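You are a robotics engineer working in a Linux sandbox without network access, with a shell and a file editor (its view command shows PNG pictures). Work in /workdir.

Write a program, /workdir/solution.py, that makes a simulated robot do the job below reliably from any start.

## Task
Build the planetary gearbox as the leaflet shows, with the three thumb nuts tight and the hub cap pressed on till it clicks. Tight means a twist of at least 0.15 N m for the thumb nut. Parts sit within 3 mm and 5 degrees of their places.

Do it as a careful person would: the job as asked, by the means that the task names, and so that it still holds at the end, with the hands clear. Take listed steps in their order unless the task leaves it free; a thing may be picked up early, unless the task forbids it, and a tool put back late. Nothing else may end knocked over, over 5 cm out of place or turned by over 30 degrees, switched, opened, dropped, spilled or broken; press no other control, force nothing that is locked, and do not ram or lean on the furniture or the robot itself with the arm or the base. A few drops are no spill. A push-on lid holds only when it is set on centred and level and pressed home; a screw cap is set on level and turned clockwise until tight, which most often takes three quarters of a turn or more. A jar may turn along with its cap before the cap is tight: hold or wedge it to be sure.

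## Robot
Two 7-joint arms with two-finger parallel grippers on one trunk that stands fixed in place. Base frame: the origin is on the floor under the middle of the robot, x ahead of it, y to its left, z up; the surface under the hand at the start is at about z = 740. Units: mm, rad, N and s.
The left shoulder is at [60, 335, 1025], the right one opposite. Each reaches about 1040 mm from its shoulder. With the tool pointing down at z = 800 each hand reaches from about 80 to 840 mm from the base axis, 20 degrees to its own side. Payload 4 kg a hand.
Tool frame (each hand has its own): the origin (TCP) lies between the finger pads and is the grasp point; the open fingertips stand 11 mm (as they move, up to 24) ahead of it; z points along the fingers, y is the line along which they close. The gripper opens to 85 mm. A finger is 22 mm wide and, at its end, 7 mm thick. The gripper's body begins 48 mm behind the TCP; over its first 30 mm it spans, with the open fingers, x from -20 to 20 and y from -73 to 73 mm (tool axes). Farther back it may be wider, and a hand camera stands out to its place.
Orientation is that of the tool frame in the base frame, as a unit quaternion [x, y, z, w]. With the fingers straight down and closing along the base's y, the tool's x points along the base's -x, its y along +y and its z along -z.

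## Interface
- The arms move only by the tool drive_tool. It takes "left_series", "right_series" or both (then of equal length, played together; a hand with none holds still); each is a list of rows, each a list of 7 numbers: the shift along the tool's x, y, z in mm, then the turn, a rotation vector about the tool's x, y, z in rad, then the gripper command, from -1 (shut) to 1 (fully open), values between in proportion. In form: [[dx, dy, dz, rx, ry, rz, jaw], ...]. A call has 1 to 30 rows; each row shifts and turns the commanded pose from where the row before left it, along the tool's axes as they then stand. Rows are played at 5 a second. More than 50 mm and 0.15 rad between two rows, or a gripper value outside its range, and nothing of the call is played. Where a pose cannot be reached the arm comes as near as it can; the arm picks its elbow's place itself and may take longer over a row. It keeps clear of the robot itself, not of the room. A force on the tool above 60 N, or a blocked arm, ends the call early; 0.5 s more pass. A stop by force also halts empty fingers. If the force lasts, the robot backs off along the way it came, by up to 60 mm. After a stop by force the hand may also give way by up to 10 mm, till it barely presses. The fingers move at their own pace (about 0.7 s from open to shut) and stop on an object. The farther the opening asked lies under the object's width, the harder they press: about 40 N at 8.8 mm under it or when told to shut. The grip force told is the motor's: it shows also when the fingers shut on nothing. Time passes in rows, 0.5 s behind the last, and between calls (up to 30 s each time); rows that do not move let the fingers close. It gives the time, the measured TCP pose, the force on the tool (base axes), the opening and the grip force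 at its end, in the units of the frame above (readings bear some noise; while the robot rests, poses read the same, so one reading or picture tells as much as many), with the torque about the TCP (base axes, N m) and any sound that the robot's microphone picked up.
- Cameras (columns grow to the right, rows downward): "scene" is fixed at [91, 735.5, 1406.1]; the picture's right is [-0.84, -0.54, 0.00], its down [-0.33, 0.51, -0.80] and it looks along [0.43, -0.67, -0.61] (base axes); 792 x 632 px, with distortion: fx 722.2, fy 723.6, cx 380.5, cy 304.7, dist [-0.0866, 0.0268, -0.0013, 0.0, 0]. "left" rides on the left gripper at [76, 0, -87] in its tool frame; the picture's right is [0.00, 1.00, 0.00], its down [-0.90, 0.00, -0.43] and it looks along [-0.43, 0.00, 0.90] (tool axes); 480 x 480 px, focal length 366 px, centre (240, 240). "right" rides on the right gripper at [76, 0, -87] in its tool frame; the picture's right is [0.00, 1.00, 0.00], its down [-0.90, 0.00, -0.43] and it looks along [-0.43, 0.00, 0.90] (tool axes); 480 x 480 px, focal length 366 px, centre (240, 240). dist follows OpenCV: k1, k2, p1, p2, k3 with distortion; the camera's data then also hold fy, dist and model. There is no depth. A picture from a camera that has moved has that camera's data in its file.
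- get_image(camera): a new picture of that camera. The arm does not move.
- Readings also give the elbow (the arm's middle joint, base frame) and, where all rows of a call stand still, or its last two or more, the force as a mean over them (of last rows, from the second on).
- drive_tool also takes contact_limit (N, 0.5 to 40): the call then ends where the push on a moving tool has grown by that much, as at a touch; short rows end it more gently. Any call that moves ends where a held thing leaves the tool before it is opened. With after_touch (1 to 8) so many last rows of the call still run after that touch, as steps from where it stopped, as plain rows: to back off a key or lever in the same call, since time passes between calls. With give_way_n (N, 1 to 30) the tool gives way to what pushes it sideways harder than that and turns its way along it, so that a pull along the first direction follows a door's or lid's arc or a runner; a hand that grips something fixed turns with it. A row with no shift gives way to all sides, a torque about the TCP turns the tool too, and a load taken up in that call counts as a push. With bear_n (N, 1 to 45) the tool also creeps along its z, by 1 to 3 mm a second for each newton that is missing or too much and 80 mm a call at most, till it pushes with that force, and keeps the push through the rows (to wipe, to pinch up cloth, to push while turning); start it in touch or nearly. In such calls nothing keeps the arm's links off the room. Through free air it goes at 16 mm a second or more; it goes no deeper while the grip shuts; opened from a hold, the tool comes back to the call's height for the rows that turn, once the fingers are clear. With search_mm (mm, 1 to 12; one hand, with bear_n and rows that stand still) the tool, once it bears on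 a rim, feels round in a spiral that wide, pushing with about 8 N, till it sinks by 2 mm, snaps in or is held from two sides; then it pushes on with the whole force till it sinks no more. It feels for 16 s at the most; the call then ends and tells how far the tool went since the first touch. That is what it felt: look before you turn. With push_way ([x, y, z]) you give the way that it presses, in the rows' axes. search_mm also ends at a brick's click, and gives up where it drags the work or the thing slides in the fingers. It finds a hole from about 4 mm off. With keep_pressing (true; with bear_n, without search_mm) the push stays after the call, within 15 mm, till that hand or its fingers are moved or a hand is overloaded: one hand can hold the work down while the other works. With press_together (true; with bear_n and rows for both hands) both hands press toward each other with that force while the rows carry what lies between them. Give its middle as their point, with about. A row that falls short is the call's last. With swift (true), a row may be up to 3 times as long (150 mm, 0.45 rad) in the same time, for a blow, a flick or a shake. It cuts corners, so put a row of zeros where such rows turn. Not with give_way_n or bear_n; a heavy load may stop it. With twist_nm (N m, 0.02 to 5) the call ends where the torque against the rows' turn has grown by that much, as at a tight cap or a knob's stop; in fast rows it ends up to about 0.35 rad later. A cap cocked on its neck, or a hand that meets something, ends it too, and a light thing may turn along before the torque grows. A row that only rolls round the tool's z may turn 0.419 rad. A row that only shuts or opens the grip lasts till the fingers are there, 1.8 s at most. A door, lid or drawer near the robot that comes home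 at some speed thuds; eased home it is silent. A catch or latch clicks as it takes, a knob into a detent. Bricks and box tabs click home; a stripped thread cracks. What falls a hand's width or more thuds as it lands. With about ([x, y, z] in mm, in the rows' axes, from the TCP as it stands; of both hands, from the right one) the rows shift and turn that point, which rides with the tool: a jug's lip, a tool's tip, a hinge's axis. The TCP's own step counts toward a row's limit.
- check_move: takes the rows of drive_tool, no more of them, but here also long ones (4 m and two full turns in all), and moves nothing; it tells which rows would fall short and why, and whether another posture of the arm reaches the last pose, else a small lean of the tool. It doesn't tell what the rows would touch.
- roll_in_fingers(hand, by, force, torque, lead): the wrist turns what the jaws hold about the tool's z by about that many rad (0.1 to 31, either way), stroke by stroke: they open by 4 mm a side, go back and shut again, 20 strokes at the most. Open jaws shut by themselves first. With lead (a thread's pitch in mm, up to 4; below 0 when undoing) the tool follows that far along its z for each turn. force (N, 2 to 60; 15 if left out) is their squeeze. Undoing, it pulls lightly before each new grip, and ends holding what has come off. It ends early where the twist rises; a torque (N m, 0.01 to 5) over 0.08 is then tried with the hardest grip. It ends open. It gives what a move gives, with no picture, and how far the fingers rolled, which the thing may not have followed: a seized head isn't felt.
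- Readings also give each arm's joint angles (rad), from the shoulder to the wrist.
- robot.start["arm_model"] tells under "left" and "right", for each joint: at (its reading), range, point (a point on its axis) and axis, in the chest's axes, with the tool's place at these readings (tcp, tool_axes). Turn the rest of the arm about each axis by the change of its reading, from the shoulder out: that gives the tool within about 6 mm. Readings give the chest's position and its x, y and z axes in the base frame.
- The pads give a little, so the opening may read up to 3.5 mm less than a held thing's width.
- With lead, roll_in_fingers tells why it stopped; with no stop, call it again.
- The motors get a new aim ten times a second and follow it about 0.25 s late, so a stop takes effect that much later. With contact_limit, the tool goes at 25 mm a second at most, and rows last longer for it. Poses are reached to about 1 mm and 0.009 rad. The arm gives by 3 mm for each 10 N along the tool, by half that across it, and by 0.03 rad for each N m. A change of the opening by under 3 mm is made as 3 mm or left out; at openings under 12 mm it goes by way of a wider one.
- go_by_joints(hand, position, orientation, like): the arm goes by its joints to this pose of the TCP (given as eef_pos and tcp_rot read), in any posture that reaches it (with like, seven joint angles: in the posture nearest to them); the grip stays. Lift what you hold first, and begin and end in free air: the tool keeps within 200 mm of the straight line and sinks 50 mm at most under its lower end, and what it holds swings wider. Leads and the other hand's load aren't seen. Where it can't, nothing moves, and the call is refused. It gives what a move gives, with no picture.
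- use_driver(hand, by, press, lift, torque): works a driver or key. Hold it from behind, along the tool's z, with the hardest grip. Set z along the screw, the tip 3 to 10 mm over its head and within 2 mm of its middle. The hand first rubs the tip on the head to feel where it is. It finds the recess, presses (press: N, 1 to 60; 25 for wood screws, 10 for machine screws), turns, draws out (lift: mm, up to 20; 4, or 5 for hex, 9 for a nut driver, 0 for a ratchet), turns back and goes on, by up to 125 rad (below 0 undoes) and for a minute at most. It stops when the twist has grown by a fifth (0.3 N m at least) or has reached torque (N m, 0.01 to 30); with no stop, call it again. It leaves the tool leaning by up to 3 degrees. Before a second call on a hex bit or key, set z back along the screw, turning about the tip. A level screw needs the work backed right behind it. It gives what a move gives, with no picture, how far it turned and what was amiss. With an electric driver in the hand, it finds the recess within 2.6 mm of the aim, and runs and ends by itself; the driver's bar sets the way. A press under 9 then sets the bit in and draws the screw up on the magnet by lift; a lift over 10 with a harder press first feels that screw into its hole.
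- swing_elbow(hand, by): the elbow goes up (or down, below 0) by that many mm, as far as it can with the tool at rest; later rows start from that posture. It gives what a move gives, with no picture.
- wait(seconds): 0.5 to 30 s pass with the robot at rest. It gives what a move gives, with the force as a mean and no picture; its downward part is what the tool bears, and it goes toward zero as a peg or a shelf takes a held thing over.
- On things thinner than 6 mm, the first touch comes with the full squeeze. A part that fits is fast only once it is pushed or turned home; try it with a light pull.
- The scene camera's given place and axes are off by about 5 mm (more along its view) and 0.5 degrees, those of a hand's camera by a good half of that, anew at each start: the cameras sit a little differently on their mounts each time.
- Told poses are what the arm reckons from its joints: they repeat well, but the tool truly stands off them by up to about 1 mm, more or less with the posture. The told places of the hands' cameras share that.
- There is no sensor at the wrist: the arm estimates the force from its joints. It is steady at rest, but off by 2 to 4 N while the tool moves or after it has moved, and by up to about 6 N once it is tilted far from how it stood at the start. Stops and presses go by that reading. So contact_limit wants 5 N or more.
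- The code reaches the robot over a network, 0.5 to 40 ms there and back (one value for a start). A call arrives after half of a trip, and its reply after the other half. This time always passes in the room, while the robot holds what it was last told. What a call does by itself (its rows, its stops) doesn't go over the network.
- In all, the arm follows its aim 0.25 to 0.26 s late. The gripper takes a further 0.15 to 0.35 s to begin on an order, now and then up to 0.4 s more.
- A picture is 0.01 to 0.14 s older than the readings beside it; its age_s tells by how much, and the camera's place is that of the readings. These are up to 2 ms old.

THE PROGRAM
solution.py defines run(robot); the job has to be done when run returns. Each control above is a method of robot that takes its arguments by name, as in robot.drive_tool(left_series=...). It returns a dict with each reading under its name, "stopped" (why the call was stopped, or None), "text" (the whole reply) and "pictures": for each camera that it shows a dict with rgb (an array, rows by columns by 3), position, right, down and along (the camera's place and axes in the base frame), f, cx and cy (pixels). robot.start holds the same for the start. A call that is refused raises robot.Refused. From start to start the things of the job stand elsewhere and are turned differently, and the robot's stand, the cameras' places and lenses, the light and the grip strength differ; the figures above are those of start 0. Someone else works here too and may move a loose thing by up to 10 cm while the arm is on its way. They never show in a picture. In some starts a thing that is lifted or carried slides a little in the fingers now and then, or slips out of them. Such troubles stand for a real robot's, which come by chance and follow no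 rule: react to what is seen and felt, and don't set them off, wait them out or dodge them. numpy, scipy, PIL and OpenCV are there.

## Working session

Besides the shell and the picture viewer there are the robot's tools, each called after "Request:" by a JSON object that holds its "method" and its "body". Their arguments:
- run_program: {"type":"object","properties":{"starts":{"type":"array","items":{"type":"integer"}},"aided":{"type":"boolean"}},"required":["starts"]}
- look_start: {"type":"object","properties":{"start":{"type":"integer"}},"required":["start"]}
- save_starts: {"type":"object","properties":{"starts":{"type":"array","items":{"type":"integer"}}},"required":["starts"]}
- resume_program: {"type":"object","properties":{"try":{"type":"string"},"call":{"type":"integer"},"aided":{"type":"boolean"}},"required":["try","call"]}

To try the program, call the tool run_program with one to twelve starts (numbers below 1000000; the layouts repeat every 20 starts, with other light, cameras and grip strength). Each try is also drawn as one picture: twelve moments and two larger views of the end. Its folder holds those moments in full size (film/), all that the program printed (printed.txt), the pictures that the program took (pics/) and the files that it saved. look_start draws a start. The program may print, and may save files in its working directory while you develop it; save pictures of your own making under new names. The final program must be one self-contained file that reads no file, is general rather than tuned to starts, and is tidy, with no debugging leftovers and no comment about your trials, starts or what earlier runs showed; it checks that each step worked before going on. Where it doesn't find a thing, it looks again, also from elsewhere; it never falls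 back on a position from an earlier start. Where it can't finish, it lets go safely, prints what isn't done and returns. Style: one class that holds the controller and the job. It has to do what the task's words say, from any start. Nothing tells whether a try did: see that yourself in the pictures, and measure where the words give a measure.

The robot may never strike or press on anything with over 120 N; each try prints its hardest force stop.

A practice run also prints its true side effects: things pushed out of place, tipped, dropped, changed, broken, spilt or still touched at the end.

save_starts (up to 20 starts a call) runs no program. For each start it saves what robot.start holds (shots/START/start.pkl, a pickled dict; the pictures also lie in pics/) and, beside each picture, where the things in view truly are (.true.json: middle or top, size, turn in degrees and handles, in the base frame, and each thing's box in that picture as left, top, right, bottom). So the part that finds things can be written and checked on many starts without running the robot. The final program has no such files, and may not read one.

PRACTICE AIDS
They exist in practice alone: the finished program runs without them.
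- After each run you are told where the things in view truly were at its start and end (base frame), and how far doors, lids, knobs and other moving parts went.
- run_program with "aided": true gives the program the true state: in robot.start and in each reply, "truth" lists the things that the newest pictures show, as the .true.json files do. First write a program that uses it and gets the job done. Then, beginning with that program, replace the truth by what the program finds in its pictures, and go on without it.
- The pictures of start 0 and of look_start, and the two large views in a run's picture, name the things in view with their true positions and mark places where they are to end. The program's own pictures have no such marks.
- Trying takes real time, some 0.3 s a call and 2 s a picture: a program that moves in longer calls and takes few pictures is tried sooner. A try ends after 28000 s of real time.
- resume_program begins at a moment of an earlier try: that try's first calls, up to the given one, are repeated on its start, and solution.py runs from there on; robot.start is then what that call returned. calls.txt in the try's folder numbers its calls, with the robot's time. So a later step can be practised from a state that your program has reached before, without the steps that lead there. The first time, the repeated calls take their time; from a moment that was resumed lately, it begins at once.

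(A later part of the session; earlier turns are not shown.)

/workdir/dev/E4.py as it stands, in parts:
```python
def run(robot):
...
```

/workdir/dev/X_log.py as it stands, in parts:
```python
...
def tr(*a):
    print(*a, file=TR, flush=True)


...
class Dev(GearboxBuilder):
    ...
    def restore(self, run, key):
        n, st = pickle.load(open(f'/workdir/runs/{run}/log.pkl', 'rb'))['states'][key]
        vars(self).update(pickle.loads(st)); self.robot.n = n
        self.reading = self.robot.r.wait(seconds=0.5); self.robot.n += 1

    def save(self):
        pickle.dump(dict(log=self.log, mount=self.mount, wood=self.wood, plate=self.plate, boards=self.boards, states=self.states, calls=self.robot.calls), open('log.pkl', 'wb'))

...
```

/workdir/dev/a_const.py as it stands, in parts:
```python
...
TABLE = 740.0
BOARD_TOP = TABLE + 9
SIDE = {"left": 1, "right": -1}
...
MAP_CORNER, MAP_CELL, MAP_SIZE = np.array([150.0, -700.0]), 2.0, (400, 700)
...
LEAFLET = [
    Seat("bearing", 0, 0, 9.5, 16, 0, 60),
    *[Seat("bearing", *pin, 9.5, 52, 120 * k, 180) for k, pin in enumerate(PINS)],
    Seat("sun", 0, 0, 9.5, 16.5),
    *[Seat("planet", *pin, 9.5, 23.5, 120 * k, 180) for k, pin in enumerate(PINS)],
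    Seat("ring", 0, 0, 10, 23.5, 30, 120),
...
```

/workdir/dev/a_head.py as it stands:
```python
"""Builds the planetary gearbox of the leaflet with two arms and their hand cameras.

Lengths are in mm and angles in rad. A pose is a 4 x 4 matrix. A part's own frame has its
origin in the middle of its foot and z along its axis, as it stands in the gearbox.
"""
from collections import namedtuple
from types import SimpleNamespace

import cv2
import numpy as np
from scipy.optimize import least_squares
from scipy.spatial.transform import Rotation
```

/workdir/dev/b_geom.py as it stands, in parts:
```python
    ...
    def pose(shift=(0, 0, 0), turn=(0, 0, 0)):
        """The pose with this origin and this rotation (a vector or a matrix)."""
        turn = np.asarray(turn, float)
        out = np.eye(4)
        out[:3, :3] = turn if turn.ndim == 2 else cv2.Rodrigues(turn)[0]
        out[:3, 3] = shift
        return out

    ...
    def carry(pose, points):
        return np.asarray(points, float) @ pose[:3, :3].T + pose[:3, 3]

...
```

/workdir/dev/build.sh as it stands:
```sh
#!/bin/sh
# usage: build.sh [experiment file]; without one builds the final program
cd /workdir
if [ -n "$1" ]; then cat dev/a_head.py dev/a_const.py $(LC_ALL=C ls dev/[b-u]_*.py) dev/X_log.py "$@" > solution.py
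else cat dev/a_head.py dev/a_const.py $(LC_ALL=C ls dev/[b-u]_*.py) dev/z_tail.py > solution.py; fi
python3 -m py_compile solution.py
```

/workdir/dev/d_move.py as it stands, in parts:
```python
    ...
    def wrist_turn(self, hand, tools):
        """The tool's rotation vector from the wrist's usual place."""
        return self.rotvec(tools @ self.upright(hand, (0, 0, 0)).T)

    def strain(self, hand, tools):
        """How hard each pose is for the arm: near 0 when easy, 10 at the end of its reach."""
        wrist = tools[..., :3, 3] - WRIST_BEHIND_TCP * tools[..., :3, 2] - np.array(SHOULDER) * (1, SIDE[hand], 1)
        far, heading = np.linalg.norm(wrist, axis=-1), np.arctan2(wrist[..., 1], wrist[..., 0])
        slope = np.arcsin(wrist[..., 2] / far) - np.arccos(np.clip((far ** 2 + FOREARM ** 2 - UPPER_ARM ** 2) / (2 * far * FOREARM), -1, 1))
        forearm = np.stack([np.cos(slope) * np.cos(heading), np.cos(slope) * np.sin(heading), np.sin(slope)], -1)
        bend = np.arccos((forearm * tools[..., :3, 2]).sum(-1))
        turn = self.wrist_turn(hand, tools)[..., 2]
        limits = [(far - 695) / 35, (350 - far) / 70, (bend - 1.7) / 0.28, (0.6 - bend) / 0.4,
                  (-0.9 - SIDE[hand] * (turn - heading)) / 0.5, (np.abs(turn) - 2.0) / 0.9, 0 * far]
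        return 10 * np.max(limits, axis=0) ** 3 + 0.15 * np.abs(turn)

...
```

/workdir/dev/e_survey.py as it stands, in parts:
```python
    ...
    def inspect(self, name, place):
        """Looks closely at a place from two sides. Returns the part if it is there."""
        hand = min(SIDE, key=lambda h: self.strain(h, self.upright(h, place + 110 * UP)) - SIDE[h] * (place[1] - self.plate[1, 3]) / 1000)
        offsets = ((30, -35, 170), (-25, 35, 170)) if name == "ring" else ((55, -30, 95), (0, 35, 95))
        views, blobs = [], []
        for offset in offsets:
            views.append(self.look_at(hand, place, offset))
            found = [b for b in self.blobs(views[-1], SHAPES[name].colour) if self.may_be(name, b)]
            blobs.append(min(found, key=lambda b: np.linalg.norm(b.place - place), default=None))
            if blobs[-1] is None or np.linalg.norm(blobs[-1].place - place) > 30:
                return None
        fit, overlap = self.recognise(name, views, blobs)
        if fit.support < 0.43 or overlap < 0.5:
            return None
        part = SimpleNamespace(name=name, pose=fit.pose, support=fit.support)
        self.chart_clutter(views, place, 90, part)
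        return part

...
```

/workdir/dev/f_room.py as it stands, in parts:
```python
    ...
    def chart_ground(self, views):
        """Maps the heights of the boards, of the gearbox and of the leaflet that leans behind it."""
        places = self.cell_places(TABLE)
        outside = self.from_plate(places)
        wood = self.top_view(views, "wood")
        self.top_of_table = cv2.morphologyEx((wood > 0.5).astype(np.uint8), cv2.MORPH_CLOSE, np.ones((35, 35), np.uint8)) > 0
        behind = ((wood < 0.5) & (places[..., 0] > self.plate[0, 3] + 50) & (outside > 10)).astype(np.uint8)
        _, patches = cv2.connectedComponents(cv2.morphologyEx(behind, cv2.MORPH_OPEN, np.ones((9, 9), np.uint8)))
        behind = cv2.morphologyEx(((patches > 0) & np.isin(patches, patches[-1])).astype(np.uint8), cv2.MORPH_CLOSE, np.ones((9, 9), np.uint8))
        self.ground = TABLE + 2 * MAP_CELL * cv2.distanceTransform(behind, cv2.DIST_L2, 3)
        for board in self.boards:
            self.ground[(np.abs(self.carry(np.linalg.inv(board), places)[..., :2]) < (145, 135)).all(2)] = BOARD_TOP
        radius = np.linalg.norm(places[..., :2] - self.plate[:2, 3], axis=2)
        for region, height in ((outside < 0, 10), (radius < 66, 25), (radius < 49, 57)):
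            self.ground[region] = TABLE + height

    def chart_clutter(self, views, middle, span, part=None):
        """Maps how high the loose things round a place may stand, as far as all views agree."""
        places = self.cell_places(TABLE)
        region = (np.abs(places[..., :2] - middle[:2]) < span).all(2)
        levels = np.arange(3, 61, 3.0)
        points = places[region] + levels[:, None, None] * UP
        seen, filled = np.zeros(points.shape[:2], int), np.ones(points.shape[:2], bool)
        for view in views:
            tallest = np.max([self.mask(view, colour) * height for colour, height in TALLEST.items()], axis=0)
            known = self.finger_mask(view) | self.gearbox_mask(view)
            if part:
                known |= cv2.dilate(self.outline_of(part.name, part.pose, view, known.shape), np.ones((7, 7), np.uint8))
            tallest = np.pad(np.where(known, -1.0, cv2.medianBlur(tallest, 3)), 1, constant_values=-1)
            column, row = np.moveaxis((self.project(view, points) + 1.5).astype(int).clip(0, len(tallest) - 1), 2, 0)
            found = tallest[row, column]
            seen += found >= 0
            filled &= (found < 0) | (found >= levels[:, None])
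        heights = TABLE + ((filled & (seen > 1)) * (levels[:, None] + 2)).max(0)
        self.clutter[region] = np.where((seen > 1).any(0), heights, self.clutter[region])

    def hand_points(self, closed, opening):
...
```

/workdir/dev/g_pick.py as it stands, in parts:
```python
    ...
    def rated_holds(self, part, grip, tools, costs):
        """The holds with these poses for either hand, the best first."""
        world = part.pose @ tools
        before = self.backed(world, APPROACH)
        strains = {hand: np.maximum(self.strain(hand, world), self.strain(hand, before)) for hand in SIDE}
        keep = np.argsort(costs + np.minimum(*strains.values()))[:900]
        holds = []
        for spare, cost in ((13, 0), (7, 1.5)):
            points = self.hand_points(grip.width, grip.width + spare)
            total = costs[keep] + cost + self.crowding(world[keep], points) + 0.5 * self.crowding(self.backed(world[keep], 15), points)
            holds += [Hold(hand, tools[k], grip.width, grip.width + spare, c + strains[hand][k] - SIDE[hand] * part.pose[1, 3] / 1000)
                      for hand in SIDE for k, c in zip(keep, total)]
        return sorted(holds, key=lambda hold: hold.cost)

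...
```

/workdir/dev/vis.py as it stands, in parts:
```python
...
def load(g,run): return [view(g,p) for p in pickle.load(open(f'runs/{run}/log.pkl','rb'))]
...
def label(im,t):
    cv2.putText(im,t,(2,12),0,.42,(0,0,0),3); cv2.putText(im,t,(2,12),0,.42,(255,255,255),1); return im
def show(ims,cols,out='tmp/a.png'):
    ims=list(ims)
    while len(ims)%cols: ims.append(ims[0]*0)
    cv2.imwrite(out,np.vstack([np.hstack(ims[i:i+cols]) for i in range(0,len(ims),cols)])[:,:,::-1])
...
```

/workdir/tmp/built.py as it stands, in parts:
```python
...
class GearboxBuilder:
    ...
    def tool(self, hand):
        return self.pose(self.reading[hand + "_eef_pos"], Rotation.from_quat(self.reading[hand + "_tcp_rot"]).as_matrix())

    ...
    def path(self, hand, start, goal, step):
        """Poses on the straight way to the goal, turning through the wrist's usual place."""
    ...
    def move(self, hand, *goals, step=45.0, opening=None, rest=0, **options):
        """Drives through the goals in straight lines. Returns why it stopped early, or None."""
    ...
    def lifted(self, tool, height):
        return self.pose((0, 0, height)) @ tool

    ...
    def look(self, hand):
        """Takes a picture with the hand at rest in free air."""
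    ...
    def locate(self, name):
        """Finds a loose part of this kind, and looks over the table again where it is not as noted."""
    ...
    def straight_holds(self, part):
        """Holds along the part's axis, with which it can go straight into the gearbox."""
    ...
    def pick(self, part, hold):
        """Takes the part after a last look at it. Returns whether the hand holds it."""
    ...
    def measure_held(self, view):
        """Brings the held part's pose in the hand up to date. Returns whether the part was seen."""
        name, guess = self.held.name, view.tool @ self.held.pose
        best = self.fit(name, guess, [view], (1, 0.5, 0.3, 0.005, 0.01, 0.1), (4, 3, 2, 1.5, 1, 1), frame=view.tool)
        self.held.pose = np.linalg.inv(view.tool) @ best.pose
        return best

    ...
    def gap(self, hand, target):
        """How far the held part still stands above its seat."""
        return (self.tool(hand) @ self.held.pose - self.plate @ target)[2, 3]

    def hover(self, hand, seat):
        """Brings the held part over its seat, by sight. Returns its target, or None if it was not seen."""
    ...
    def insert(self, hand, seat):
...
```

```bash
        tr(f'  hold {hold.hand} cost {hold.cost:.1f} open {hold.opening} turn {np.degrees(self.wrist_turn(hold.hand, W)).round()} part in tool {np.linalg.inv(hold.tool)[:3, 3]}')
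        ok = super().pick(part, hold)
        tr('  pick', self.v(), ok, 'w', self.width(hold.hand))
        return ok

    def measure_held(self, view):
        a = self.held.pose
        r = super().measure_held(view); b = self.held.pose
        tr('  held', self.v(), 'shift', b[:3, 3] - a[:3, 3], 'turn', np.degrees(self.rotvec(b @ a.T)).round(1), f's{r.support:.2f}' if hasattr(r, 'support') else r)
        return r

    def track_plate(self, view, others):
        a = self.plate
        r = super().track_plate(view, others)
        tr('  plate', self.v(), self.plate[:3, 3] - a[:3, 3], np.degrees(self.rotvec(self.plate @ a.T)), f's{r.support:.2f} n{r.count}' if hasattr(r, 'support') else r)
        return r

    def lower(self, hand, target, *a, **k):
        r = super().lower(hand, target, *a, **k)
        tr(f'  lower gap {r:.1f}', (self.tool(hand) @ self.held.pose - self.plate @ target)[:2, 3], 'turn', np.degrees(self.wrist_turn(hand, self.tool(hand))).round())
        return r

    def review(self, hand, seat, target):
        r = super().review(hand, seat, target)
        if hasattr(r, 'support'):
            tr('  review', self.v(), ps(np.linalg.inv(self.plate @ target) @ r.pose), f's{r.support:.2f}', [round(float(np.degrees(self.yaw(p)) % 30), 1) for n, p in self.built if n in ('sun', 'planet')])
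        return r
E
cat > dev/E4.py <<'E'


def run(robot):
    g = Dev(robot)
    try:
        g.look_round()
        for seat in LEAFLET[:13]:
            g.install(seat)
        g.keep(len(g.built))
    finally:
        g.save()
E
sh dev/build.sh dev/E4.py; sed -i "s/g.nominal_mount=g.nominal/g.nominal_mount=g.nominal; g.built=[]; g.plate=None; g.held=None; g.boards=[]; g.ground=np.full(MAP_SIZE,TABLE,np.float32); g.clutter=g.ground.copy()/" dev/vis.py
cat > tmp/t13.py <<'E'
__import__('sys').path.insert(0,'/workdir/dev')
from vis import *
import time
from types import SimpleNamespace as NS
ims=[]
for run in ('009_start8','009_start13'):
    g,V=load2(run); S=V[:6]; C=[V[i] for i,t in enumerate(V.tags) if t=='calib']
    t=time.time(); g.chart_ground(S+C); print(time.time()-t)
    for vs,y in ((S[:3],-250),(S[3:],250)): g.chart_clutter(vs,np.array([480,y]),np.array([330,380]))
    print(time.time()-t)
    H=np.maximum(g.ground,g.clutter); im=cv2.applyColorMap(((H-740)*4).clip(0,255).astype(np.uint8),cv2.COLORMAP_TURBO)[::-1,::-1,::-1].copy()
    sp,room=g.free_spots(40); i,j=g.cells(sp); im[399-i,699-j]=255; ims.append(im)
    for r,i,n,P,s,o in pickle.load(open('tmp/R.pkl','rb')):
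        if r==run and s>.43 and n!='bearing':
            part=NS(name=n,pose=P); t=time.time(); g.chart_clutter([V[i],V[i+1]],P[:3,3],90,part); h=g.straight_holds(part)[0]
            print(n,P[:3,3].round(),round(np.degrees(g.tilt(P))),h.hand,round(h.cost,1),h.opening-h.width,np.degrees(g.wrist_turn(h.hand,P@h.tool)).round(),np.linalg.inv(h.tool)[:3,3].round(1),round(time.time()-t,1))
show(ims,2)
E
python3 tmp/t13.py
```

```text
0.21187901496887207
1.0043854713439941
spacer [328. 453. 740.] 0 left 10.8 13 [ -0.  -0. 123.] [ 0.  -0.  34.2] 0.1
planet [416. 451. 745.] 15 left 68.2 13.0 [-14.   6.  46.] [-0.  -0.  28.3] 0.1
sun [596. 433. 748.] 24 left 46.9 13 [-23.   5. -24.] [-0.   0.  39.7] 0.1
spacer [283. 301. 747.] 87 left 106.4 13 [ 1. 87. -1.] [-0.  -0.  34.2] 0.1
planet [425. 300. 749.] 0 left 8.3 13.0 [-0. -0. 26.] [-0.  -0.  25.8] 0.1
spacer [499. 259. 749.] 0 left -0.3 13 [ 0. -0. -2.] [-0.  -0.  34.2] 0.1
planet [377.  68. 740.] 0 right 0.3 13.0 [ 0. -0. 33.] [ 0.   0.  25.8] 0.1
wheel [ 425. -397.  741.] 0 right 49.8 13 [ -0.  -0. -40.] [ 0.  -0.  58.8] 0.1
cap [ 278. -335.  755.] 169 right 826.7 13 [ 135. -101.    1.] [-3.   0.  30.6] 0.1
spider [ 540. -310.  754.] 0 right 9.5 13.0 [-0.  0. 20.] [  0.  -15.2  19.7] 0.1
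nut [ 350. -190.  749.] 0 left 11.7 7.0 [ -0.   0. -60.] [-0.   0.  29.4] 0.1
nut [ 307. -184.  743.] 18 left 8.8 12.999999999999996 [  8. -16. -47.] [-0.   0.  31.4] 0.1
ring [ 530. -154.  749.] 0 right 0.2 13 [-0.  0. 64.] [-0.  57.8 27.2] 0.1
nut [ 349. -149.  750.] 0 left 9.6 12.999999999999996 [ 0.  0. -2.] [-3.  -0.  29.4] 0.1
0.15471506118774414
0.8821885585784912
planet [333. 445. 746.] 18 left 32.6 13.0 [-18.   4.  22.] [-0.  -0.  28.3] 0.1
sun [538. 422. 749.] 0 left 49.7 13 [ 0. -0. -0.] [-0.  -0.  41.7] 0.1
spacer [356. 338. 749.] 0 left 10.7 13 [  0.  -0. -60.] [-0.   0.  34.2] 0.1
planet [263. 290. 748.] 24 right 1.2 13.0 [-15. -20.  73.] [-0.   0.  25.8] 0.1
spacer [339. 275. 749.] 0 right 2.5 13 [  0.  -0. -62.] [ 0.  -0.  34.2] 0.1
planet [376. 220. 750.] 0 right 12.0 13.0 [-0. -0. 37.] [-3.   0.  25.8] 0.1
spacer [479. 180. 749.] 0 left 2.1 13 [  0.  -0. -52.] [-0.   0.  34.2] 0.1
cap [ 424. -349.  751.] 89 right 69.9 13 [89. -0. -4.] [ 0.   0.  30.6] 0.1
spider [ 502. -282.  754.] 0 right 9.2 13.0 [-0.  0. 21.] [  0.  -15.2  19.7] 0.1
wheel [ 392. -260.  750.] 0 right 47.5 13 [ -0.  -0. -36.] [ 0.   0.  58.8] 0.1
nut [ 312. -224.  750.] 0 left 1.0 12.999999999999996 [ 0.  0. 61.] [-0.  -0.  29.4] 0.1
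nut [ 272. -172.  746.] 44 left 9.7 7.0 [ 26. -38. -66.] [-0.   0.  33.9] 0.1
ring [ 421. -148.  750.] 0 left 15.7 13 [-0. -0. 45.] [ -0.  -57.8  27.2] 0.1
nut [ 256. -129.  740.] 0 left 11.4 12.999999999999996 [  0.   0. -16.] [-3.   0.  33.9] 0.1
```

View /workdir/tmp/a.png

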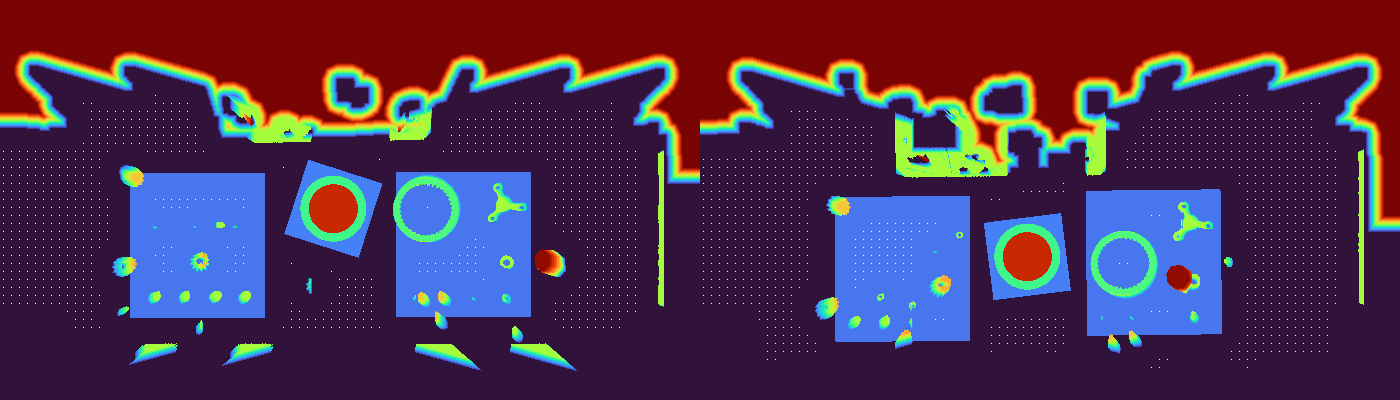

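```bash
cd /workdir && python3 - <<'E'
p='/workdir/dev/f_room.py'; s=open(p).read()
a=s.index("        behind = ((wood"); b=s.index("        radius = np.linalg.norm(places")
s=s[:a]+'''        off_boards = np.min([(np.abs(self.carry(np.linalg.inv(board), places)[..., :2]) - (145, 135)).max(2) for board in self.boards], axis=0)
        behind = ((wood < 0.7) & (places[..., 0] > self.plate[0, 3] + 60) & (outside > 10) & (off_boards > 45)).astype(np.uint8)
        behind = np.maximum.accumulate(cv2.morphologyEx(behind, cv2.MORPH_OPEN, np.ones((3, 3), np.uint8)))
        behind = cv2.morphologyEx(behind, cv2.MORPH_CLOSE, np.ones((1, 61), np.uint8))
        self.ground = TABLE + 2 * MAP_CELL * cv2.distanceTransform(behind, cv2.DIST_L2, 3)
        self.ground[off_boards < 0] = BOARD_TOP
'''+s[b:]
s=s.replace('''        self.clutter[region] = np.where((seen > 1).any(0), heights, self.clutter[region])
''','''        self.clutter[region] = np.where((seen > 1).any(0) | bool(part), heights, self.clutter[region])
''')
open(p,'w').write(s)
p='/workdir/dev/d_move.py'; s=open(p).read()
s=s.replace('''(np.abs(turn) - 2.0) / 0.9, 0 * far]
        return 10 * np.max(limits, axis=0) ** 3 + 0.15 * np.abs(turn)''','''(np.abs(turn) - 2.0) / 0.9, (across - 80) / 160, 0 * far]
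        return 10 * np.max(limits, axis=0) ** 3 + 0.15 * np.abs(turn) + across.clip(-100) / 200 + 0.5''')
s=s.replace('''        turn = self.wrist_turn(hand, tools)[..., 2]
''','''        turn, across = self.wrist_turn(hand, tools)[..., 2], -SIDE[hand] * tools[..., 1, 3]
''')
open(p,'w').write(s)
p='/workdir/dev/g_pick.py'; s=open(p).read()
s=s.replace(" - SIDE[hand] * part.pose[1, 3] / 1000)",")")
open(p,'w').write(s)
p='/workdir/dev/e_survey.py'; s=open(p).read()
s=s.replace(" - SIDE[h] * (place[1] - self.plate[1, 3]) / 1000)",")")
open(p,'w').write(s)
E
python3 tmp/t13.py | cut -c1-70 | paste - -
```

```text
0.23932766914367676	1.1212646961212158
spacer [328. 453. 740.] 0 left 6.7 13 [ 0. -0.  3.] [-0.  -0.  34.2] 0	planet [416. 451. 745.] 15 left 0.1 13.0 [-15.   2.  16.] [-0.  -0.  2
sun [596. 433. 748.] 24 left 0.0 13 [-21.  11.   6.] [-0.  -0.  39.7] 	spacer [283. 301. 747.] 87 left 106.7 13 [ 1. 87. -1.] [-0.  -0.  34.2
planet [425. 300. 749.] 0 left 0.9 13.0 [ 0. -0. -4.] [-0.  -0.  25.8]	spacer [499. 259. 749.] 0 left 0.0 13 [ 0. -0. -2.] [-0.  -0.  34.2] 0
planet [377.  68. 740.] 0 left 0.4 13.0 [ 0. -0.  3.] [-0.  -0.  25.8]	wheel [ 425. -397.  741.] 0 right 0.2 13 [-0.  0.  5.] [ 0.   0.  58.8
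cap [ 278. -335.  755.] 169 right 827.0 13 [ 135. -101.    1.] [-3.   	spider [ 540. -310.  754.] 0 right 0.1 13.0 [-0.  0. 20.] [  0.  -15.2
nut [ 350. -190.  749.] 0 right 3.0 12.999999999999996 [ 0.  0. 30.] [	nut [ 307. -184.  743.] 18 left 5.0 12.999999999999996 [-11. -15.  72.
ring [ 530. -154.  749.] 0 right 0.0 13 [-0. -0.  4.] [  0.  -57.8  27	nut [ 349. -149.  750.] 0 right 1.8 12.999999999999996 [ 0.  0. -2.] [
0.17994999885559082	0.9655091762542725
planet [333. 445. 746.] 18 left 0.0 13.0 [-18.  -1.  -8.] [-0.  -0.  2	sun [538. 422. 749.] 0 left 0.0 13 [ 0. -0. -0.] [-0.  -0.  39.7] 0.1
spacer [356. 338. 749.] 0 left 4.4 13 [  0.  -0. -30.] [-0.  -0.  34.2	planet [263. 290. 748.] 24 right 25.0 13.0 [-15. -20.  73.] [-0.   0. 
spacer [339. 275. 749.] 0 left 5.7 13 [  0.  -0. -62.] [-0.   0.  34.2	planet [376. 220. 750.] 0 left 2.3 13.0 [-0. -0.  7.] [-0.  -0.  25.8]
spacer [479. 180. 749.] 0 left 0.0 13 [ 0. -0. -7.] [-0.  -0.  34.2] 0	cap [ 424. -349.  751.] 89 right 70.3 13 [89. -0. -4.] [ 0.   0.  30.6
spider [ 502. -282.  754.] 0 right 0.1 13.0 [-0.  0. 21.] [  0.  -15.2	wheel [ 392. -260.  750.] 0 right 0.3 13 [-0. -0.  9.] [ 0.   0.  58.8
nut [ 312. -224.  750.] 0 left 9.0 12.999999999999996 [ 0.  0. 31.] [-	nut [ 272. -172.  746.] 44 left 9.4 12.999999999999996 [-31. -36.  76.
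ring [ 421. -148.  750.] 0 right 0.0 13 [-0. -0.  5.] [  0.  -57.8  27	nut [ 256. -129.  740.] 0 left 3.5 12.999999999999996 [ 0.  0. 14.] [-
```

View /workdir/tmp/a.png

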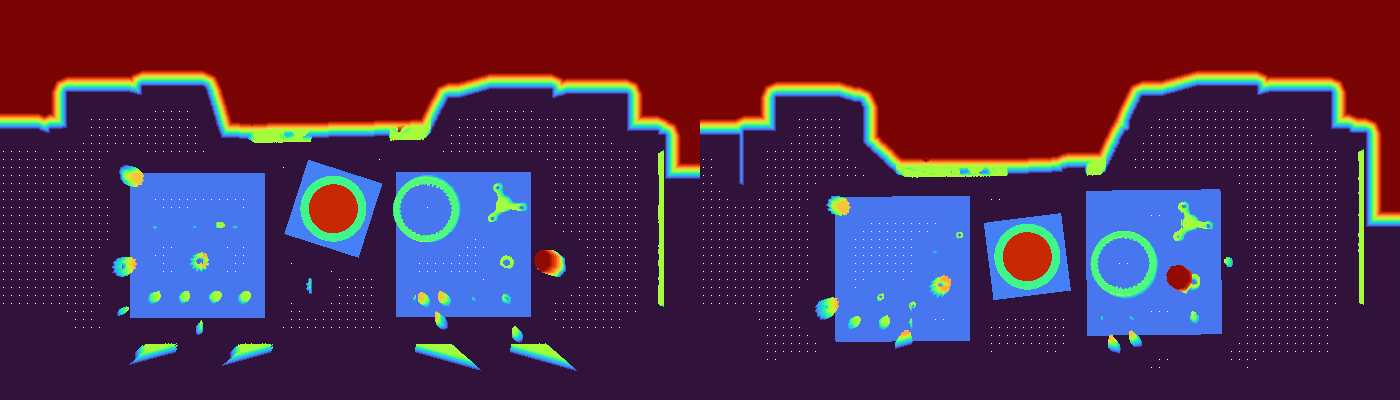

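```bash
cd /workdir && sed -i 's|(350 - far) / 70|(280 - far) / 36|' dev/d_move.py && sh dev/build.sh dev/E4.py
```

```text
(no output)
```

Request:
{"method": "run_program", "body": {"starts": [0,6]}}

```text
start 0: the program crashed; ended at 266 s after 211 calls; force stops 0; side effects: gearbox leaflet is still touched; picture: runs/010_start0/film.png
truly, at the start (base frame, mm): gearbox plate middle [608.0, 38.0, 766.0], turned 82.0 degrees; ball bearing middle [405.0, 390.0, 758.0], turned -90.0 degrees; ball bearing middle [405.0, 330.0, 758.0], turned -90.0 degrees; ball bearing middle [405.0, 270.0, 758.0], turned -90.0 degrees; ball bearing middle [405.0, 210.0, 758.0], turned -90.0 degrees; planet gear middle [621.0, 431.0, 756.0], turned -62.0 degrees; gear spacer middle [536.0, 459.0, 749.0], turned 119.0 degrees; planet gear middle [452.0, 282.0, 756.0], turned 9.0 degrees; gear spacer middle [527.0, 201.0, 758.0], turned -127.0 degrees; planet gear middle [475.0, 220.0, 756.0], turned -68.0 degrees; gear spacer middle [560.0, 261.0, 758.0], turned -104.0 degrees; sun gear middle [451.0, 378.0, 761.0], turned -84.0 degrees; ring gear middle [577.0, -175.0, 756.0], turned -92.0 degrees; spider plate middle [599.0, -307.0, 758.0], turned -70.0 degrees; hand wheel middle [335.0, -321.0, 763.0], turned -144.0 degrees; thumb nut middle [400.0, -88.0, 751.0], turned -65.0 degrees
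truly, at the end (base frame, mm): gearbox plate middle [608.0, 38.0, 766.0], turned 82.0 degrees; ball bearing middle [608.0, 38.0, 753.0], turned -70.0 degrees; ball bearing middle [631.0, 65.0, 792.0], turned -131.0 degrees; ball bearing middle [573.0, 44.0, 753.0], turned -103.0 degrees; ball bearing middle [621.0, 5.0, 753.0], turned -73.0 degrees; planet gear middle [621.0, 431.0, 756.0], turned -62.0 degrees; gear spacer middle [536.0, 459.0, 749.0], turned 119.0 degrees; planet gear middle [452.0, 282.0, 756.0], turned 9.0 degrees; gear spacer middle [527.0, 201.0, 758.0], turned -127.0 degrees; planet gear middle [475.0, 220.0, 756.0], turned -68.0 degrees; gear spacer middle [560.0, 261.0, 758.0], turned -104.0 degrees; sun gear middle [582.0, 134.0, 757.0], turned -89.0 degrees; spider plate middle [599.0, -307.0, 758.0], turned -70.0 degrees; hand wheel middle [335.0, -321.0, 763.0], turned -144.0 degrees; hub cap middle [427.0, -377.0, 748.0], turned -91.0 degrees; leaflet middle [846.0, 111.0, 873.0], turned -90.0 degrees
Traceback (most recent call last):
  File "solution.py", line 1153, in run
    g.install(seat)
    ~~~~~~~~~^^^^^^
  File "solution.py", line 1110, in install
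    return super().install(seat)
           ~~~~~~~~~~~~~~~^^^^^^
  File "solution.py", line 1028, in install
    part = self.locate(seat.name)
  File "solution.py", line 786, in locate
    raise Unfinished(f"no {name} was found")
<run_path>.Unfinished: no sun was found

start 6: the program crashed; ended at 167 s after 149 calls; force stops 0; side effects: none; picture: runs/010_start6/film.png
truly, at the start (base frame, mm): gearbox plate middle [522.0, -5.0, 766.0], turned -80.0 degrees; ball bearing middle [333.0, 344.0, 758.0], turned -92.0 degrees; ball bearing middle [331.0, 284.0, 758.0], turned -92.0 degrees; ball bearing middle [329.0, 224.0, 758.0], turned -92.0 degrees; ball bearing middle [327.0, 164.0, 758.0], turned -92.0 degrees; planet gear middle [547.0, 375.0, 756.0], turned 11.0 degrees; gear spacer middle [580.0, 293.0, 758.0], turned 11.0 degrees; planet gear middle [392.0, 259.0, 756.0], turned -163.0 degrees; gear spacer middle [447.0, 224.0, 758.0], turned 117.0 degrees; planet gear middle [380.0, -47.0, 747.0], turned 45.0 degrees; gear spacer middle [477.0, 121.0, 758.0], turned -6.0 degrees; sun gear middle [441.0, 344.0, 761.0], turned 112.0 degrees; ring gear middle [530.0, -202.0, 756.0], turned 152.0 degrees; spider plate middle [549.0, -357.0, 758.0], turned -70.0 degrees; hand wheel middle [331.0, -449.0, 763.0], turned 140.0 degrees; thumb nut middle [350.0, -180.0, 756.0], turned -90.0 degrees
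truly, at the end (base frame, mm): gearbox plate middle [522.0, -5.0, 766.0], turned -80.0 degrees; ball bearing middle [333.0, 344.0, 758.0], turned -92.0 degrees; ball bearing middle [331.0, 284.0, 758.0], turned -92.0 degrees; ball bearing middle [329.0, 224.0, 758.0], turned -92.0 degrees; ball bearing middle [327.0, 164.0, 758.0], turned -92.0 degrees; planet gear middle [392.0, 259.0, 756.0], turned -163.0 degrees; gear spacer middle [447.0, 224.0, 758.0], turned 117.0 degrees; planet gear middle [380.0, -47.0, 747.0], turned 45.0 degrees; gear spacer middle [477.0, 121.0, 758.0], turned -6.0 degrees; sun gear middle [441.0, 344.0, 761.0], turned 112.0 degrees; ring gear middle [530.0, -202.0, 756.0], turned 152.0 degrees; spider plate middle [549.0, -357.0, 758.0], turned -70.0 degrees; hand wheel middle [378.0, -483.0, 763.0], turned -31.0 degrees; thumb nut middle [350.0, -180.0, 756.0], turned -90.0 degrees; thumb nut middle [338.0, -256.0, 756.0], turned 87.0 degrees; thumb nut middle [396.0, -155.0, 756.0], turned -106.0 degrees
Traceback (most recent call last):
  File "solution.py", line 1153, in run
    g.install(seat)
    ~~~~~~~~~^^^^^^
  File "solution.py", line 1110, in install
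    return super().install(seat)
           ~~~~~~~~~~~~~~~^^^^^^
  File "solution.py", line 1028, in install
    part = self.locate(seat.name)
  File "solution.py", line 786, in locate
    raise Unfinished(f"no {name} was found")
<run_path>.Unfinished: no bearing was found
```

```bash
cd /workdir; cut -c1-190 runs/010_start0/trace.txt | head -70; echo; cut -c1-190 runs/010_start6/trace.txt | head -16
```

```text
== 0 call 42 t55
bearing
  inspect v19 [403. 390. 756.] [405.24 389.91 755.19] tilt 0 s0.82
  hold left cost 1.2 open 35 turn [0. 0. 1.] part in tool [-0.   -0.   25.62]
    #50 t66 drive_tool {'contact_limit': 9} pos[405.3 390.4 780.5] F[ 1.8 -0.1  1.7] w35.3 stop=None
  pick v20 True w 22.1
  held v21 shift [-0.45 -0.06 -0.08] turn [ 0.1 -1.   1.2] s0.86
  plate v21 [0.28 0.33 0.11] [-0.18 -0.   -0.19] s0.70 n670
    #56 t75 drive_tool {'contact_limit': 8} pos[607.8  38.5 775.3] F[0.5 0.3 4.2] w22.1 stop=stopped in row 14 (left hand): the force on the tool changed
  lower gap 0.5 [-0.39  0.27] turn [-0.  0. 22.]
  plate v22 [ 0.12 -0.35  0.02] [ 0.01  0.   -0.02] s0.71 n874
  review v22 [-0.09 -0.06  1.45] r[ 0.6  0.7 -0.4] s0.77 []
== 1 call 60 t79
bearing
  inspect v24 [403. 270. 756.] [405.24 269.94 755.17] tilt 0 s0.84
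  hold left cost 1.4 open 35 turn [ 0.  0. 92.] part in tool [ 0.   -0.   25.62]
    #67 t89 drive_tool {'contact_limit': 9} pos[405.  270.5 780.9] F[-0.6  0.4  3.4] w35.3 stop=None
  pick v25 True w 22.1
  held v26 shift [-0.83  0.02 -0.11] turn [-0.  -1.8  0.2] s0.81
  plate v26 [ 0.08  0.23 -0.1 ] [-0.06  0.   -0.05] s0.70 n707
    #73 t96 drive_tool {'contact_limit': 8} pos[572.8  42.9 815.2] F[-0.6 -1.1 -0.4] w22.1 stop=stopped in row 6 (left hand): the force on the tool changed 
  lower gap 40.1 [-0.36 -0.41] turn [ 0.  0. 81.]
  plate v27 [-0.2  -0.    0.02] [ 0.01 -0.01  0.01] s0.67 n879
  review v27 [0.08 0.09 0.08] r[ 0.2  0.2 -0.1] s0.68 []
== 2 call 77 t100
bearing
  inspect v29 [403. 209. 756.] [405.32 210.04 755.32] tilt 0 s0.85
  hold left cost 0.7 open 35 turn [0. 0. 3.] part in tool [-0.   -0.   25.62]
    #84 t109 drive_tool {'contact_limit': 9} pos[406.  210.2 781.1] F[-0.3  0.3  2. ] w35.6 stop=None
  pick v30 True w 22.1
  held v31 shift [-0.37 -0.14 -0.06] turn [ 0.3 -0.8  0.9] s0.83
  plate v31 [0.   0.25 0.21] [-0.01 -0.01  0.01] s0.71 n473
    #90 t118 drive_tool {'contact_limit': 8} pos[621.8   4.4 776. ] F[ 1.4 -0.1  3.5] w22.1 stop=stopped in row 14 (left hand): the force on the tool changed
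  lower gap 0.4 [ 0.12 -0.24] turn [-0.  0. 21.]
  plate v32 [ 0.19 -0.31 -0.13] [0.03 0.01 0.01] s0.70 n843
  review v32 [ 0.18 -0.14 -0.41] r[ 0.7  0.1 -0.8] s0.82 []
== 3 call 94 t122
bearing
  inspect v34 [403. 329. 756.] [405.23 330.   755.19] tilt 0 s0.84
  hold left cost 1.4 open 35 turn [0. 0. 2.] part in tool [-0.   -0.   25.62]
    #101 t130 drive_tool {'contact_limit': 9} pos[405.7 329.3 780.3] F[ 1.1 -2.2  2.4] w35.6 stop=None
  pick v35 True w 22.1
  held v36 shift [-0.61  0.04 -0.04] turn [-0.1 -1.4  0.5] s0.58
  plate v36 [-0.28 -0.19  0.03] [ 0.04 -0.01  0.03] s0.68 n683
    #107 t137 drive_tool {'contact_limit': 8} pos[630.4  64.3 816.7] F[1.5 2.4 2.9] w22.1 stop=stopped in row 4 (left hand): the force on the tool changed 
  lower gap 42.1 [ 0.59 -0.81] turn [ -0.   0. -39.]
  plate v37 [ 0.09  0.29 -0.06] [-0.03  0.01 -0.  ] s0.67 n833
  review v37 [-0.15  0.01 -0.34] r[-0.2 -0.1 -0.1] s0.14 []
== 4 call 111 t140
sun
  inspect v38 [451. 377. 756.] None
  inspect v44 [508. 344. 756.] [508.26 344.68 749.31] tilt 0 s0.57
  hold left cost 0.0 open 33 turn [-0. -0. -0.] part in tool [-0.  -0.  39.7]
    #128 t161 drive_tool {'contact_limit': 9} pos[508.4 344.7 789.7] F[0.9 0.2 2.3] w33.3 stop=None
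  pick v45 True w 19.6
    #131 t166 drive_tool {} pos[602.5  55.3 843.5] F[0.3 0.4 0.9] w8.7 stop=stopped in row 9 (left hand): the held thing left the tool; 
  inspect v51 [583. 135. 756.] None
  inspect v57 [583. 137. 756.] None
  inspect v63 [582. 135. 756.] None
  inspect v69 [582. 138. 756.] None
  inspect v75 [584. 135. 756.] None
  inspect v81 [583. 136. 756.] None
  inspect v82 [786.  67. 756.] None

== 0 call 42 t52
bearing
  inspect v19 [326. 164. 756.] None
  inspect v21 [ 352. -364.  756.] None
  inspect v22 [365. 514. 756.] None
  inspect v27 [355. 516. 756.] None
  inspect v33 [326. 166. 756.] None
  inspect v35 [ 352. -364.  756.] None
  inspect v40 [471. 515. 756.] None
  inspect v46 [327. 166. 756.] None
  inspect v48 [ 352. -364.  756.] None
  inspect v49 [ 430. -365.  756.] None
  inspect v50 [ 568. -164.  756.] None
  inspect v55 [455. 511. 756.] None
  inspect v56 [673. 513. 756.] None
  inspect v62 [ 352. -364.  756.] None
```

```bash
cd /workdir && cat > tmp/sv.py <<'E'
"""sv.py size cols run:i[:u,v,half] ...  show logged views (crops)"""
__import__('sys').path.insert(0,'/workdir/dev')
from vis import *
import sys
size,cols=int(sys.argv[1]),int(sys.argv[2]); L={}; ims=[]; run=None
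for a in sys.argv[3:]:
    p=a.split(':')
    if not p[0].isdigit(): run=p.pop(0)
    if run not in L: L[run]=pickle.load(open(f'runs/{run}/log.pkl','rb'))['log']
    im=cv2.imdecode(L[run][int(p[0])]['rgb'],1); u,v,h=map(float,p[1].split(',')) if len(p)>1 else (240,240,240)
    s=size/2/h; ims.append(label(cv2.warpAffine(im,np.array([[s,0,size/2-s*u],[0,s,size/2-s*v]]),(size,size),flags=cv2.INTER_CUBIC),f'{run[4:]} v{p[0]}'))
show(ims,cols)
E
python3 tmp/sv.py 340 4 010_start6:18 19 8 7 010_start0:50 51:240,220,80 26 36 37 36:240,290,70 26:240,290,70 25; python3 - <<'E'
import pickle
d=pickle.load(open('/workdir/runs/010_start0/log.pkl','rb'))
for c in d['calls']:
    if c[0] in (73,131): print(c[3]['text'][:900]); print()
E
```

```text
t: 96.4
left_eef_pos: [572.8, 42.9, 815.2]
left_tcp_rot: [0.997, -0.076, -0.001, 0.0]
left_force: [-0.6, -1.1, -0.4]
left_ft_torque: [0.19, -0.13, 0.14]
left_width: 22.1
left_grasp_force: 39.6
left_joint angles: [0.707, 0.895, 0.394, 1.274, -0.354, 1.042, -0.115]
left_elbow: [314.8, 120.1, 1286.0]
right_eef_pos: [400.1, -390.1, 999.9]
right_tcp_rot: [0.707, 0.707, 0.001, 0.0]
right_force: [-0.2, 0.4, -0.6]
right_ft_torque: [0.06, -0.06, 0.12]
right_width: 85.1
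right_grasp_force: 0.0
right_joint angles: [-0.143, 0.141, 0.042, 1.862, -0.009, 1.136, 1.759]
right_elbow: [118.1, -344.0, 1441.0]
left joints allow a turn about the tool's z of: [4.014, -3.316]
chest position: [0.0, -0.1, 1024.8]
chest axes: [[1.0, 0.0, 0.0], [0.0, 1.0, 0.0], [0.0, 0.0, 1.0]]
stopped in row 6 (left hand): the force on the tool changed by as much as was asked; the commanded pose now lies on the row's line, as far 

t: 165.7
left_eef_pos: [602.5, 55.3, 843.5]
left_tcp_rot: [0.715, -0.699, -0.002, -0.002]
left_force: [0.3, 0.4, 0.9]
left_ft_torque: [0.0, 0.16, 0.11]
left_width: 8.7
left_grasp_force: 0.1
left_joint angles: [0.489, 0.887, 0.042, 1.136, -0.031, 1.122, 1.1]
left_elbow: [351.1, 182.0, 1290.0]
right_eef_pos: [400.6, -390.5, 999.9]
right_tcp_rot: [0.707, 0.707, 0.001, 0.001]
right_force: [-0.3, -0.2, -0.9]
right_ft_torque: [0.24, -0.01, 0.13]
right_width: 85.1
right_grasp_force: 0.1
right_joint angles: [-0.143, 0.141, 0.042, 1.862, -0.007, 1.136, 1.759]
right_elbow: [118.1, -344.0, 1441.0]
left joints allow a turn about the tool's z of: [2.443, -4.712]
chest position: [0.0, -0.2, 1024.8]
chest axes: [[1.0, -0.0001, 0.0], [0.0001, 1.0, 0.0], [0.0, 0.0, 1.0]]
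stopped in row 9 (left hand): the held thing left the tool; the commanded pose is now the measured one
```

View /workdir/tmp/a.png

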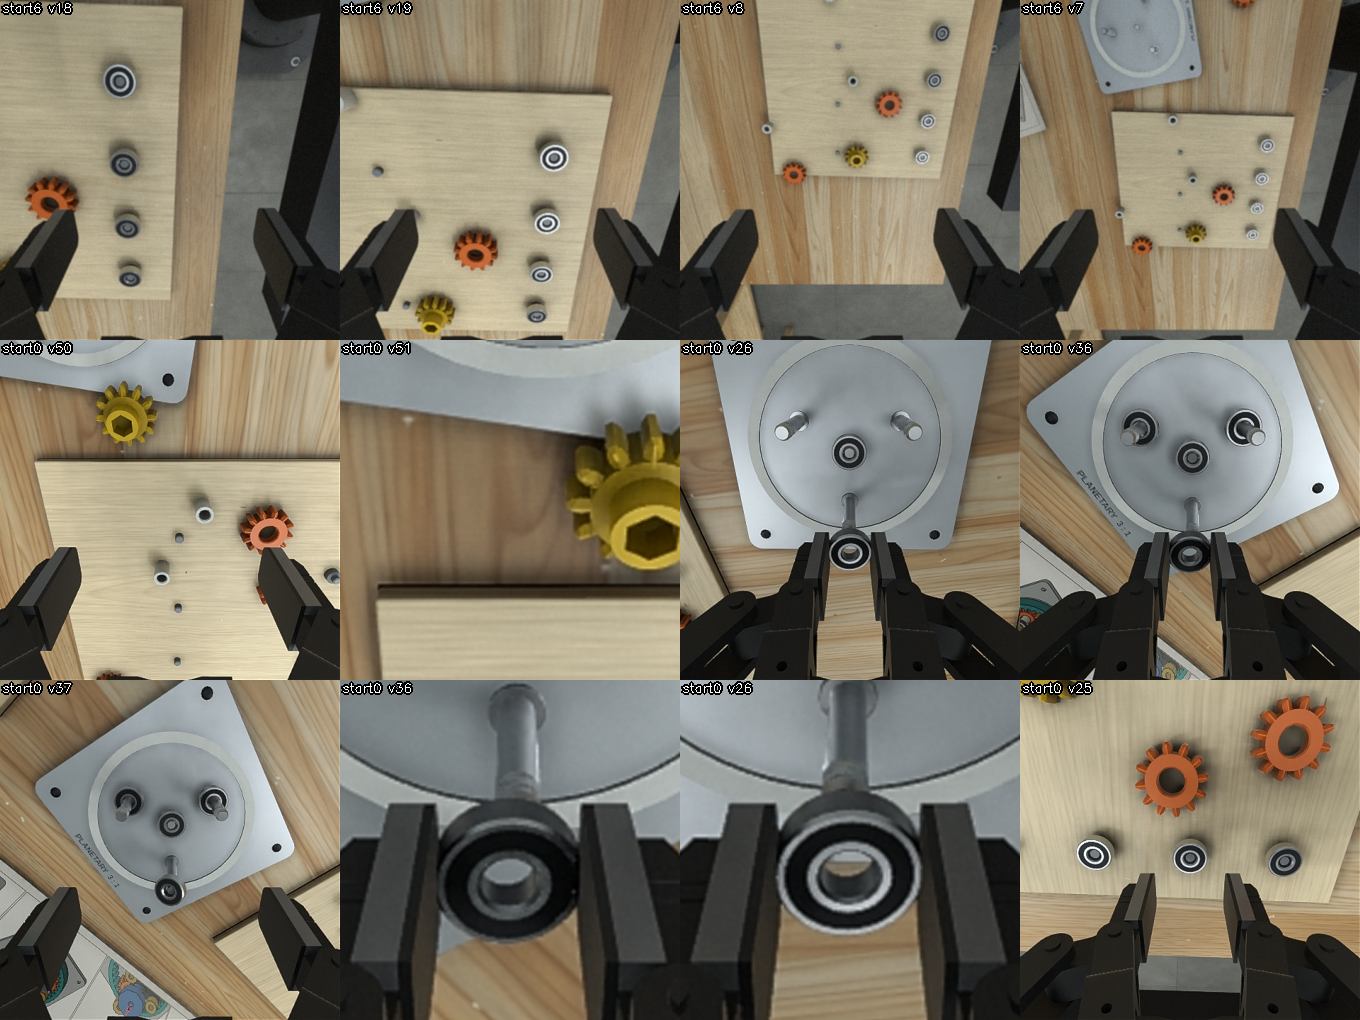

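```bash
cd /workdir && cat > dev/E5.py <<'E'


def run(robot):
    g = Dev(robot)
    try:
        g.restore('010_start0', 1)
        seat = LEAFLET[1]
        part = g.locate('bearing'); h = g.straight_holds(part)[0]; hand = h.hand
        g.pick(part, h)
        g.measure_held(g.look(hand))
        target = g.hover(hand, seat)
        T = g.plate @ target @ np.linalg.inv(g.held.pose)
        for dx, dy in ((0, 0), (.6, 0), (-.6, 0), (0, .6), (0, -.6), (1.2, 0), (-1.2, 0), (0, 1.2), (0, -1.2), (2, 0), (-2, 0), (0, 3)):
            G = T @ g.pose((dx, dy, 0))
            g.move(hand, g.lifted(G, 47), rest=1)
            e = (np.linalg.inv(T) @ g.tool(hand))[:2, 3]
            st = g.move(hand, g.lifted(G, 22), step=3, contact_limit=10)
            tr(f'try {dx} {dy} was {e} gap {g.gap(hand, target):.1f} now', (np.linalg.inv(T) @ g.tool(hand))[:2, 3], 'F', np.array(g.reading[hand + '_force']) @ T[:3, :3])
            if st:
                t0 = g.reading['t']
                g.move(hand, rest=1, bear_n=10, search_mm=3)
                tr(f"   search {g.reading['t'] - t0:.1f}s gap {g.gap(hand, target):.1f} now", (np.linalg.inv(T) @ g.tool(hand))[:2, 3], g.reading['text'].split('\n')[-1][:300])
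                g.aim[hand] = g.tool(hand)
            g.move(hand, g.lifted(g.aim[hand], 54 - g.gap(hand, target)), step=8, rest=1)
            keep = g.held.pose; g.measure_held(g.look(hand)); g.held.pose = keep
    finally:
        g.save()
E
sh dev/build.sh dev/E5.py
```

```text
(no output)
```

Request:
{"method": "resume_program", "body": {"try": "010_start0", "call": 60}}

```text
start 0: the program ran to its end; ended at 266 s after 73 calls; force stops 0; side effects: gb bearing2 is still touched; picture: runs/011_start0/film.png
truly, at the start (base frame, mm): gearbox plate middle [608.0, 38.0, 766.0], turned 82.0 degrees; ball bearing middle [405.0, 390.0, 758.0], turned -90.0 degrees; ball bearing middle [405.0, 330.0, 758.0], turned -90.0 degrees; ball bearing middle [405.0, 270.0, 758.0], turned -90.0 degrees; ball bearing middle [405.0, 210.0, 758.0], turned -90.0 degrees; planet gear middle [621.0, 431.0, 756.0], turned -62.0 degrees; gear spacer middle [536.0, 459.0, 749.0], turned 119.0 degrees; planet gear middle [452.0, 282.0, 756.0], turned 9.0 degrees; gear spacer middle [527.0, 201.0, 758.0], turned -127.0 degrees; planet gear middle [475.0, 220.0, 756.0], turned -68.0 degrees; gear spacer middle [560.0, 261.0, 758.0], turned -104.0 degrees; sun gear middle [451.0, 378.0, 761.0], turned -84.0 degrees; ring gear middle [577.0, -175.0, 756.0], turned -92.0 degrees; spider plate middle [599.0, -307.0, 758.0], turned -70.0 degrees; hand wheel middle [335.0, -321.0, 763.0], turned -144.0 degrees; thumb nut middle [400.0, -88.0, 751.0], turned -65.0 degrees
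truly, at the end (base frame, mm): gearbox plate middle [605.0, 43.0, 766.0], turned 80.0 degrees; ball bearing middle [605.0, 43.0, 753.0], turned -71.0 degrees; ball bearing middle [405.0, 330.0, 758.0], turned -90.0 degrees; ball bearing middle [566.0, 36.0, 803.0], turned -102.0 degrees; ball bearing middle [405.0, 210.0, 758.0], turned -90.0 degrees; planet gear middle [621.0, 431.0, 756.0], turned -62.0 degrees; gear spacer middle [536.0, 459.0, 749.0], turned 119.0 degrees; planet gear middle [452.0, 282.0, 756.0], turned 9.0 degrees; gear spacer middle [527.0, 201.0, 758.0], turned -128.0 degrees; planet gear middle [475.0, 220.0, 756.0], turned -68.0 degrees; gear spacer middle [560.0, 261.0, 758.0], turned -104.0 degrees; sun gear middle [508.0, 345.0, 761.0], turned -90.0 degrees; ring gear middle [577.0, -175.0, 756.0], turned -92.0 degrees; spider plate middle [599.0, -307.0, 758.0], turned -70.0 degrees; hand wheel middle [335.0, -321.0, 763.0], turned -144.0 degrees; thumb nut middle [400.0, -88.0, 751.0], turned -65.0 degrees
```

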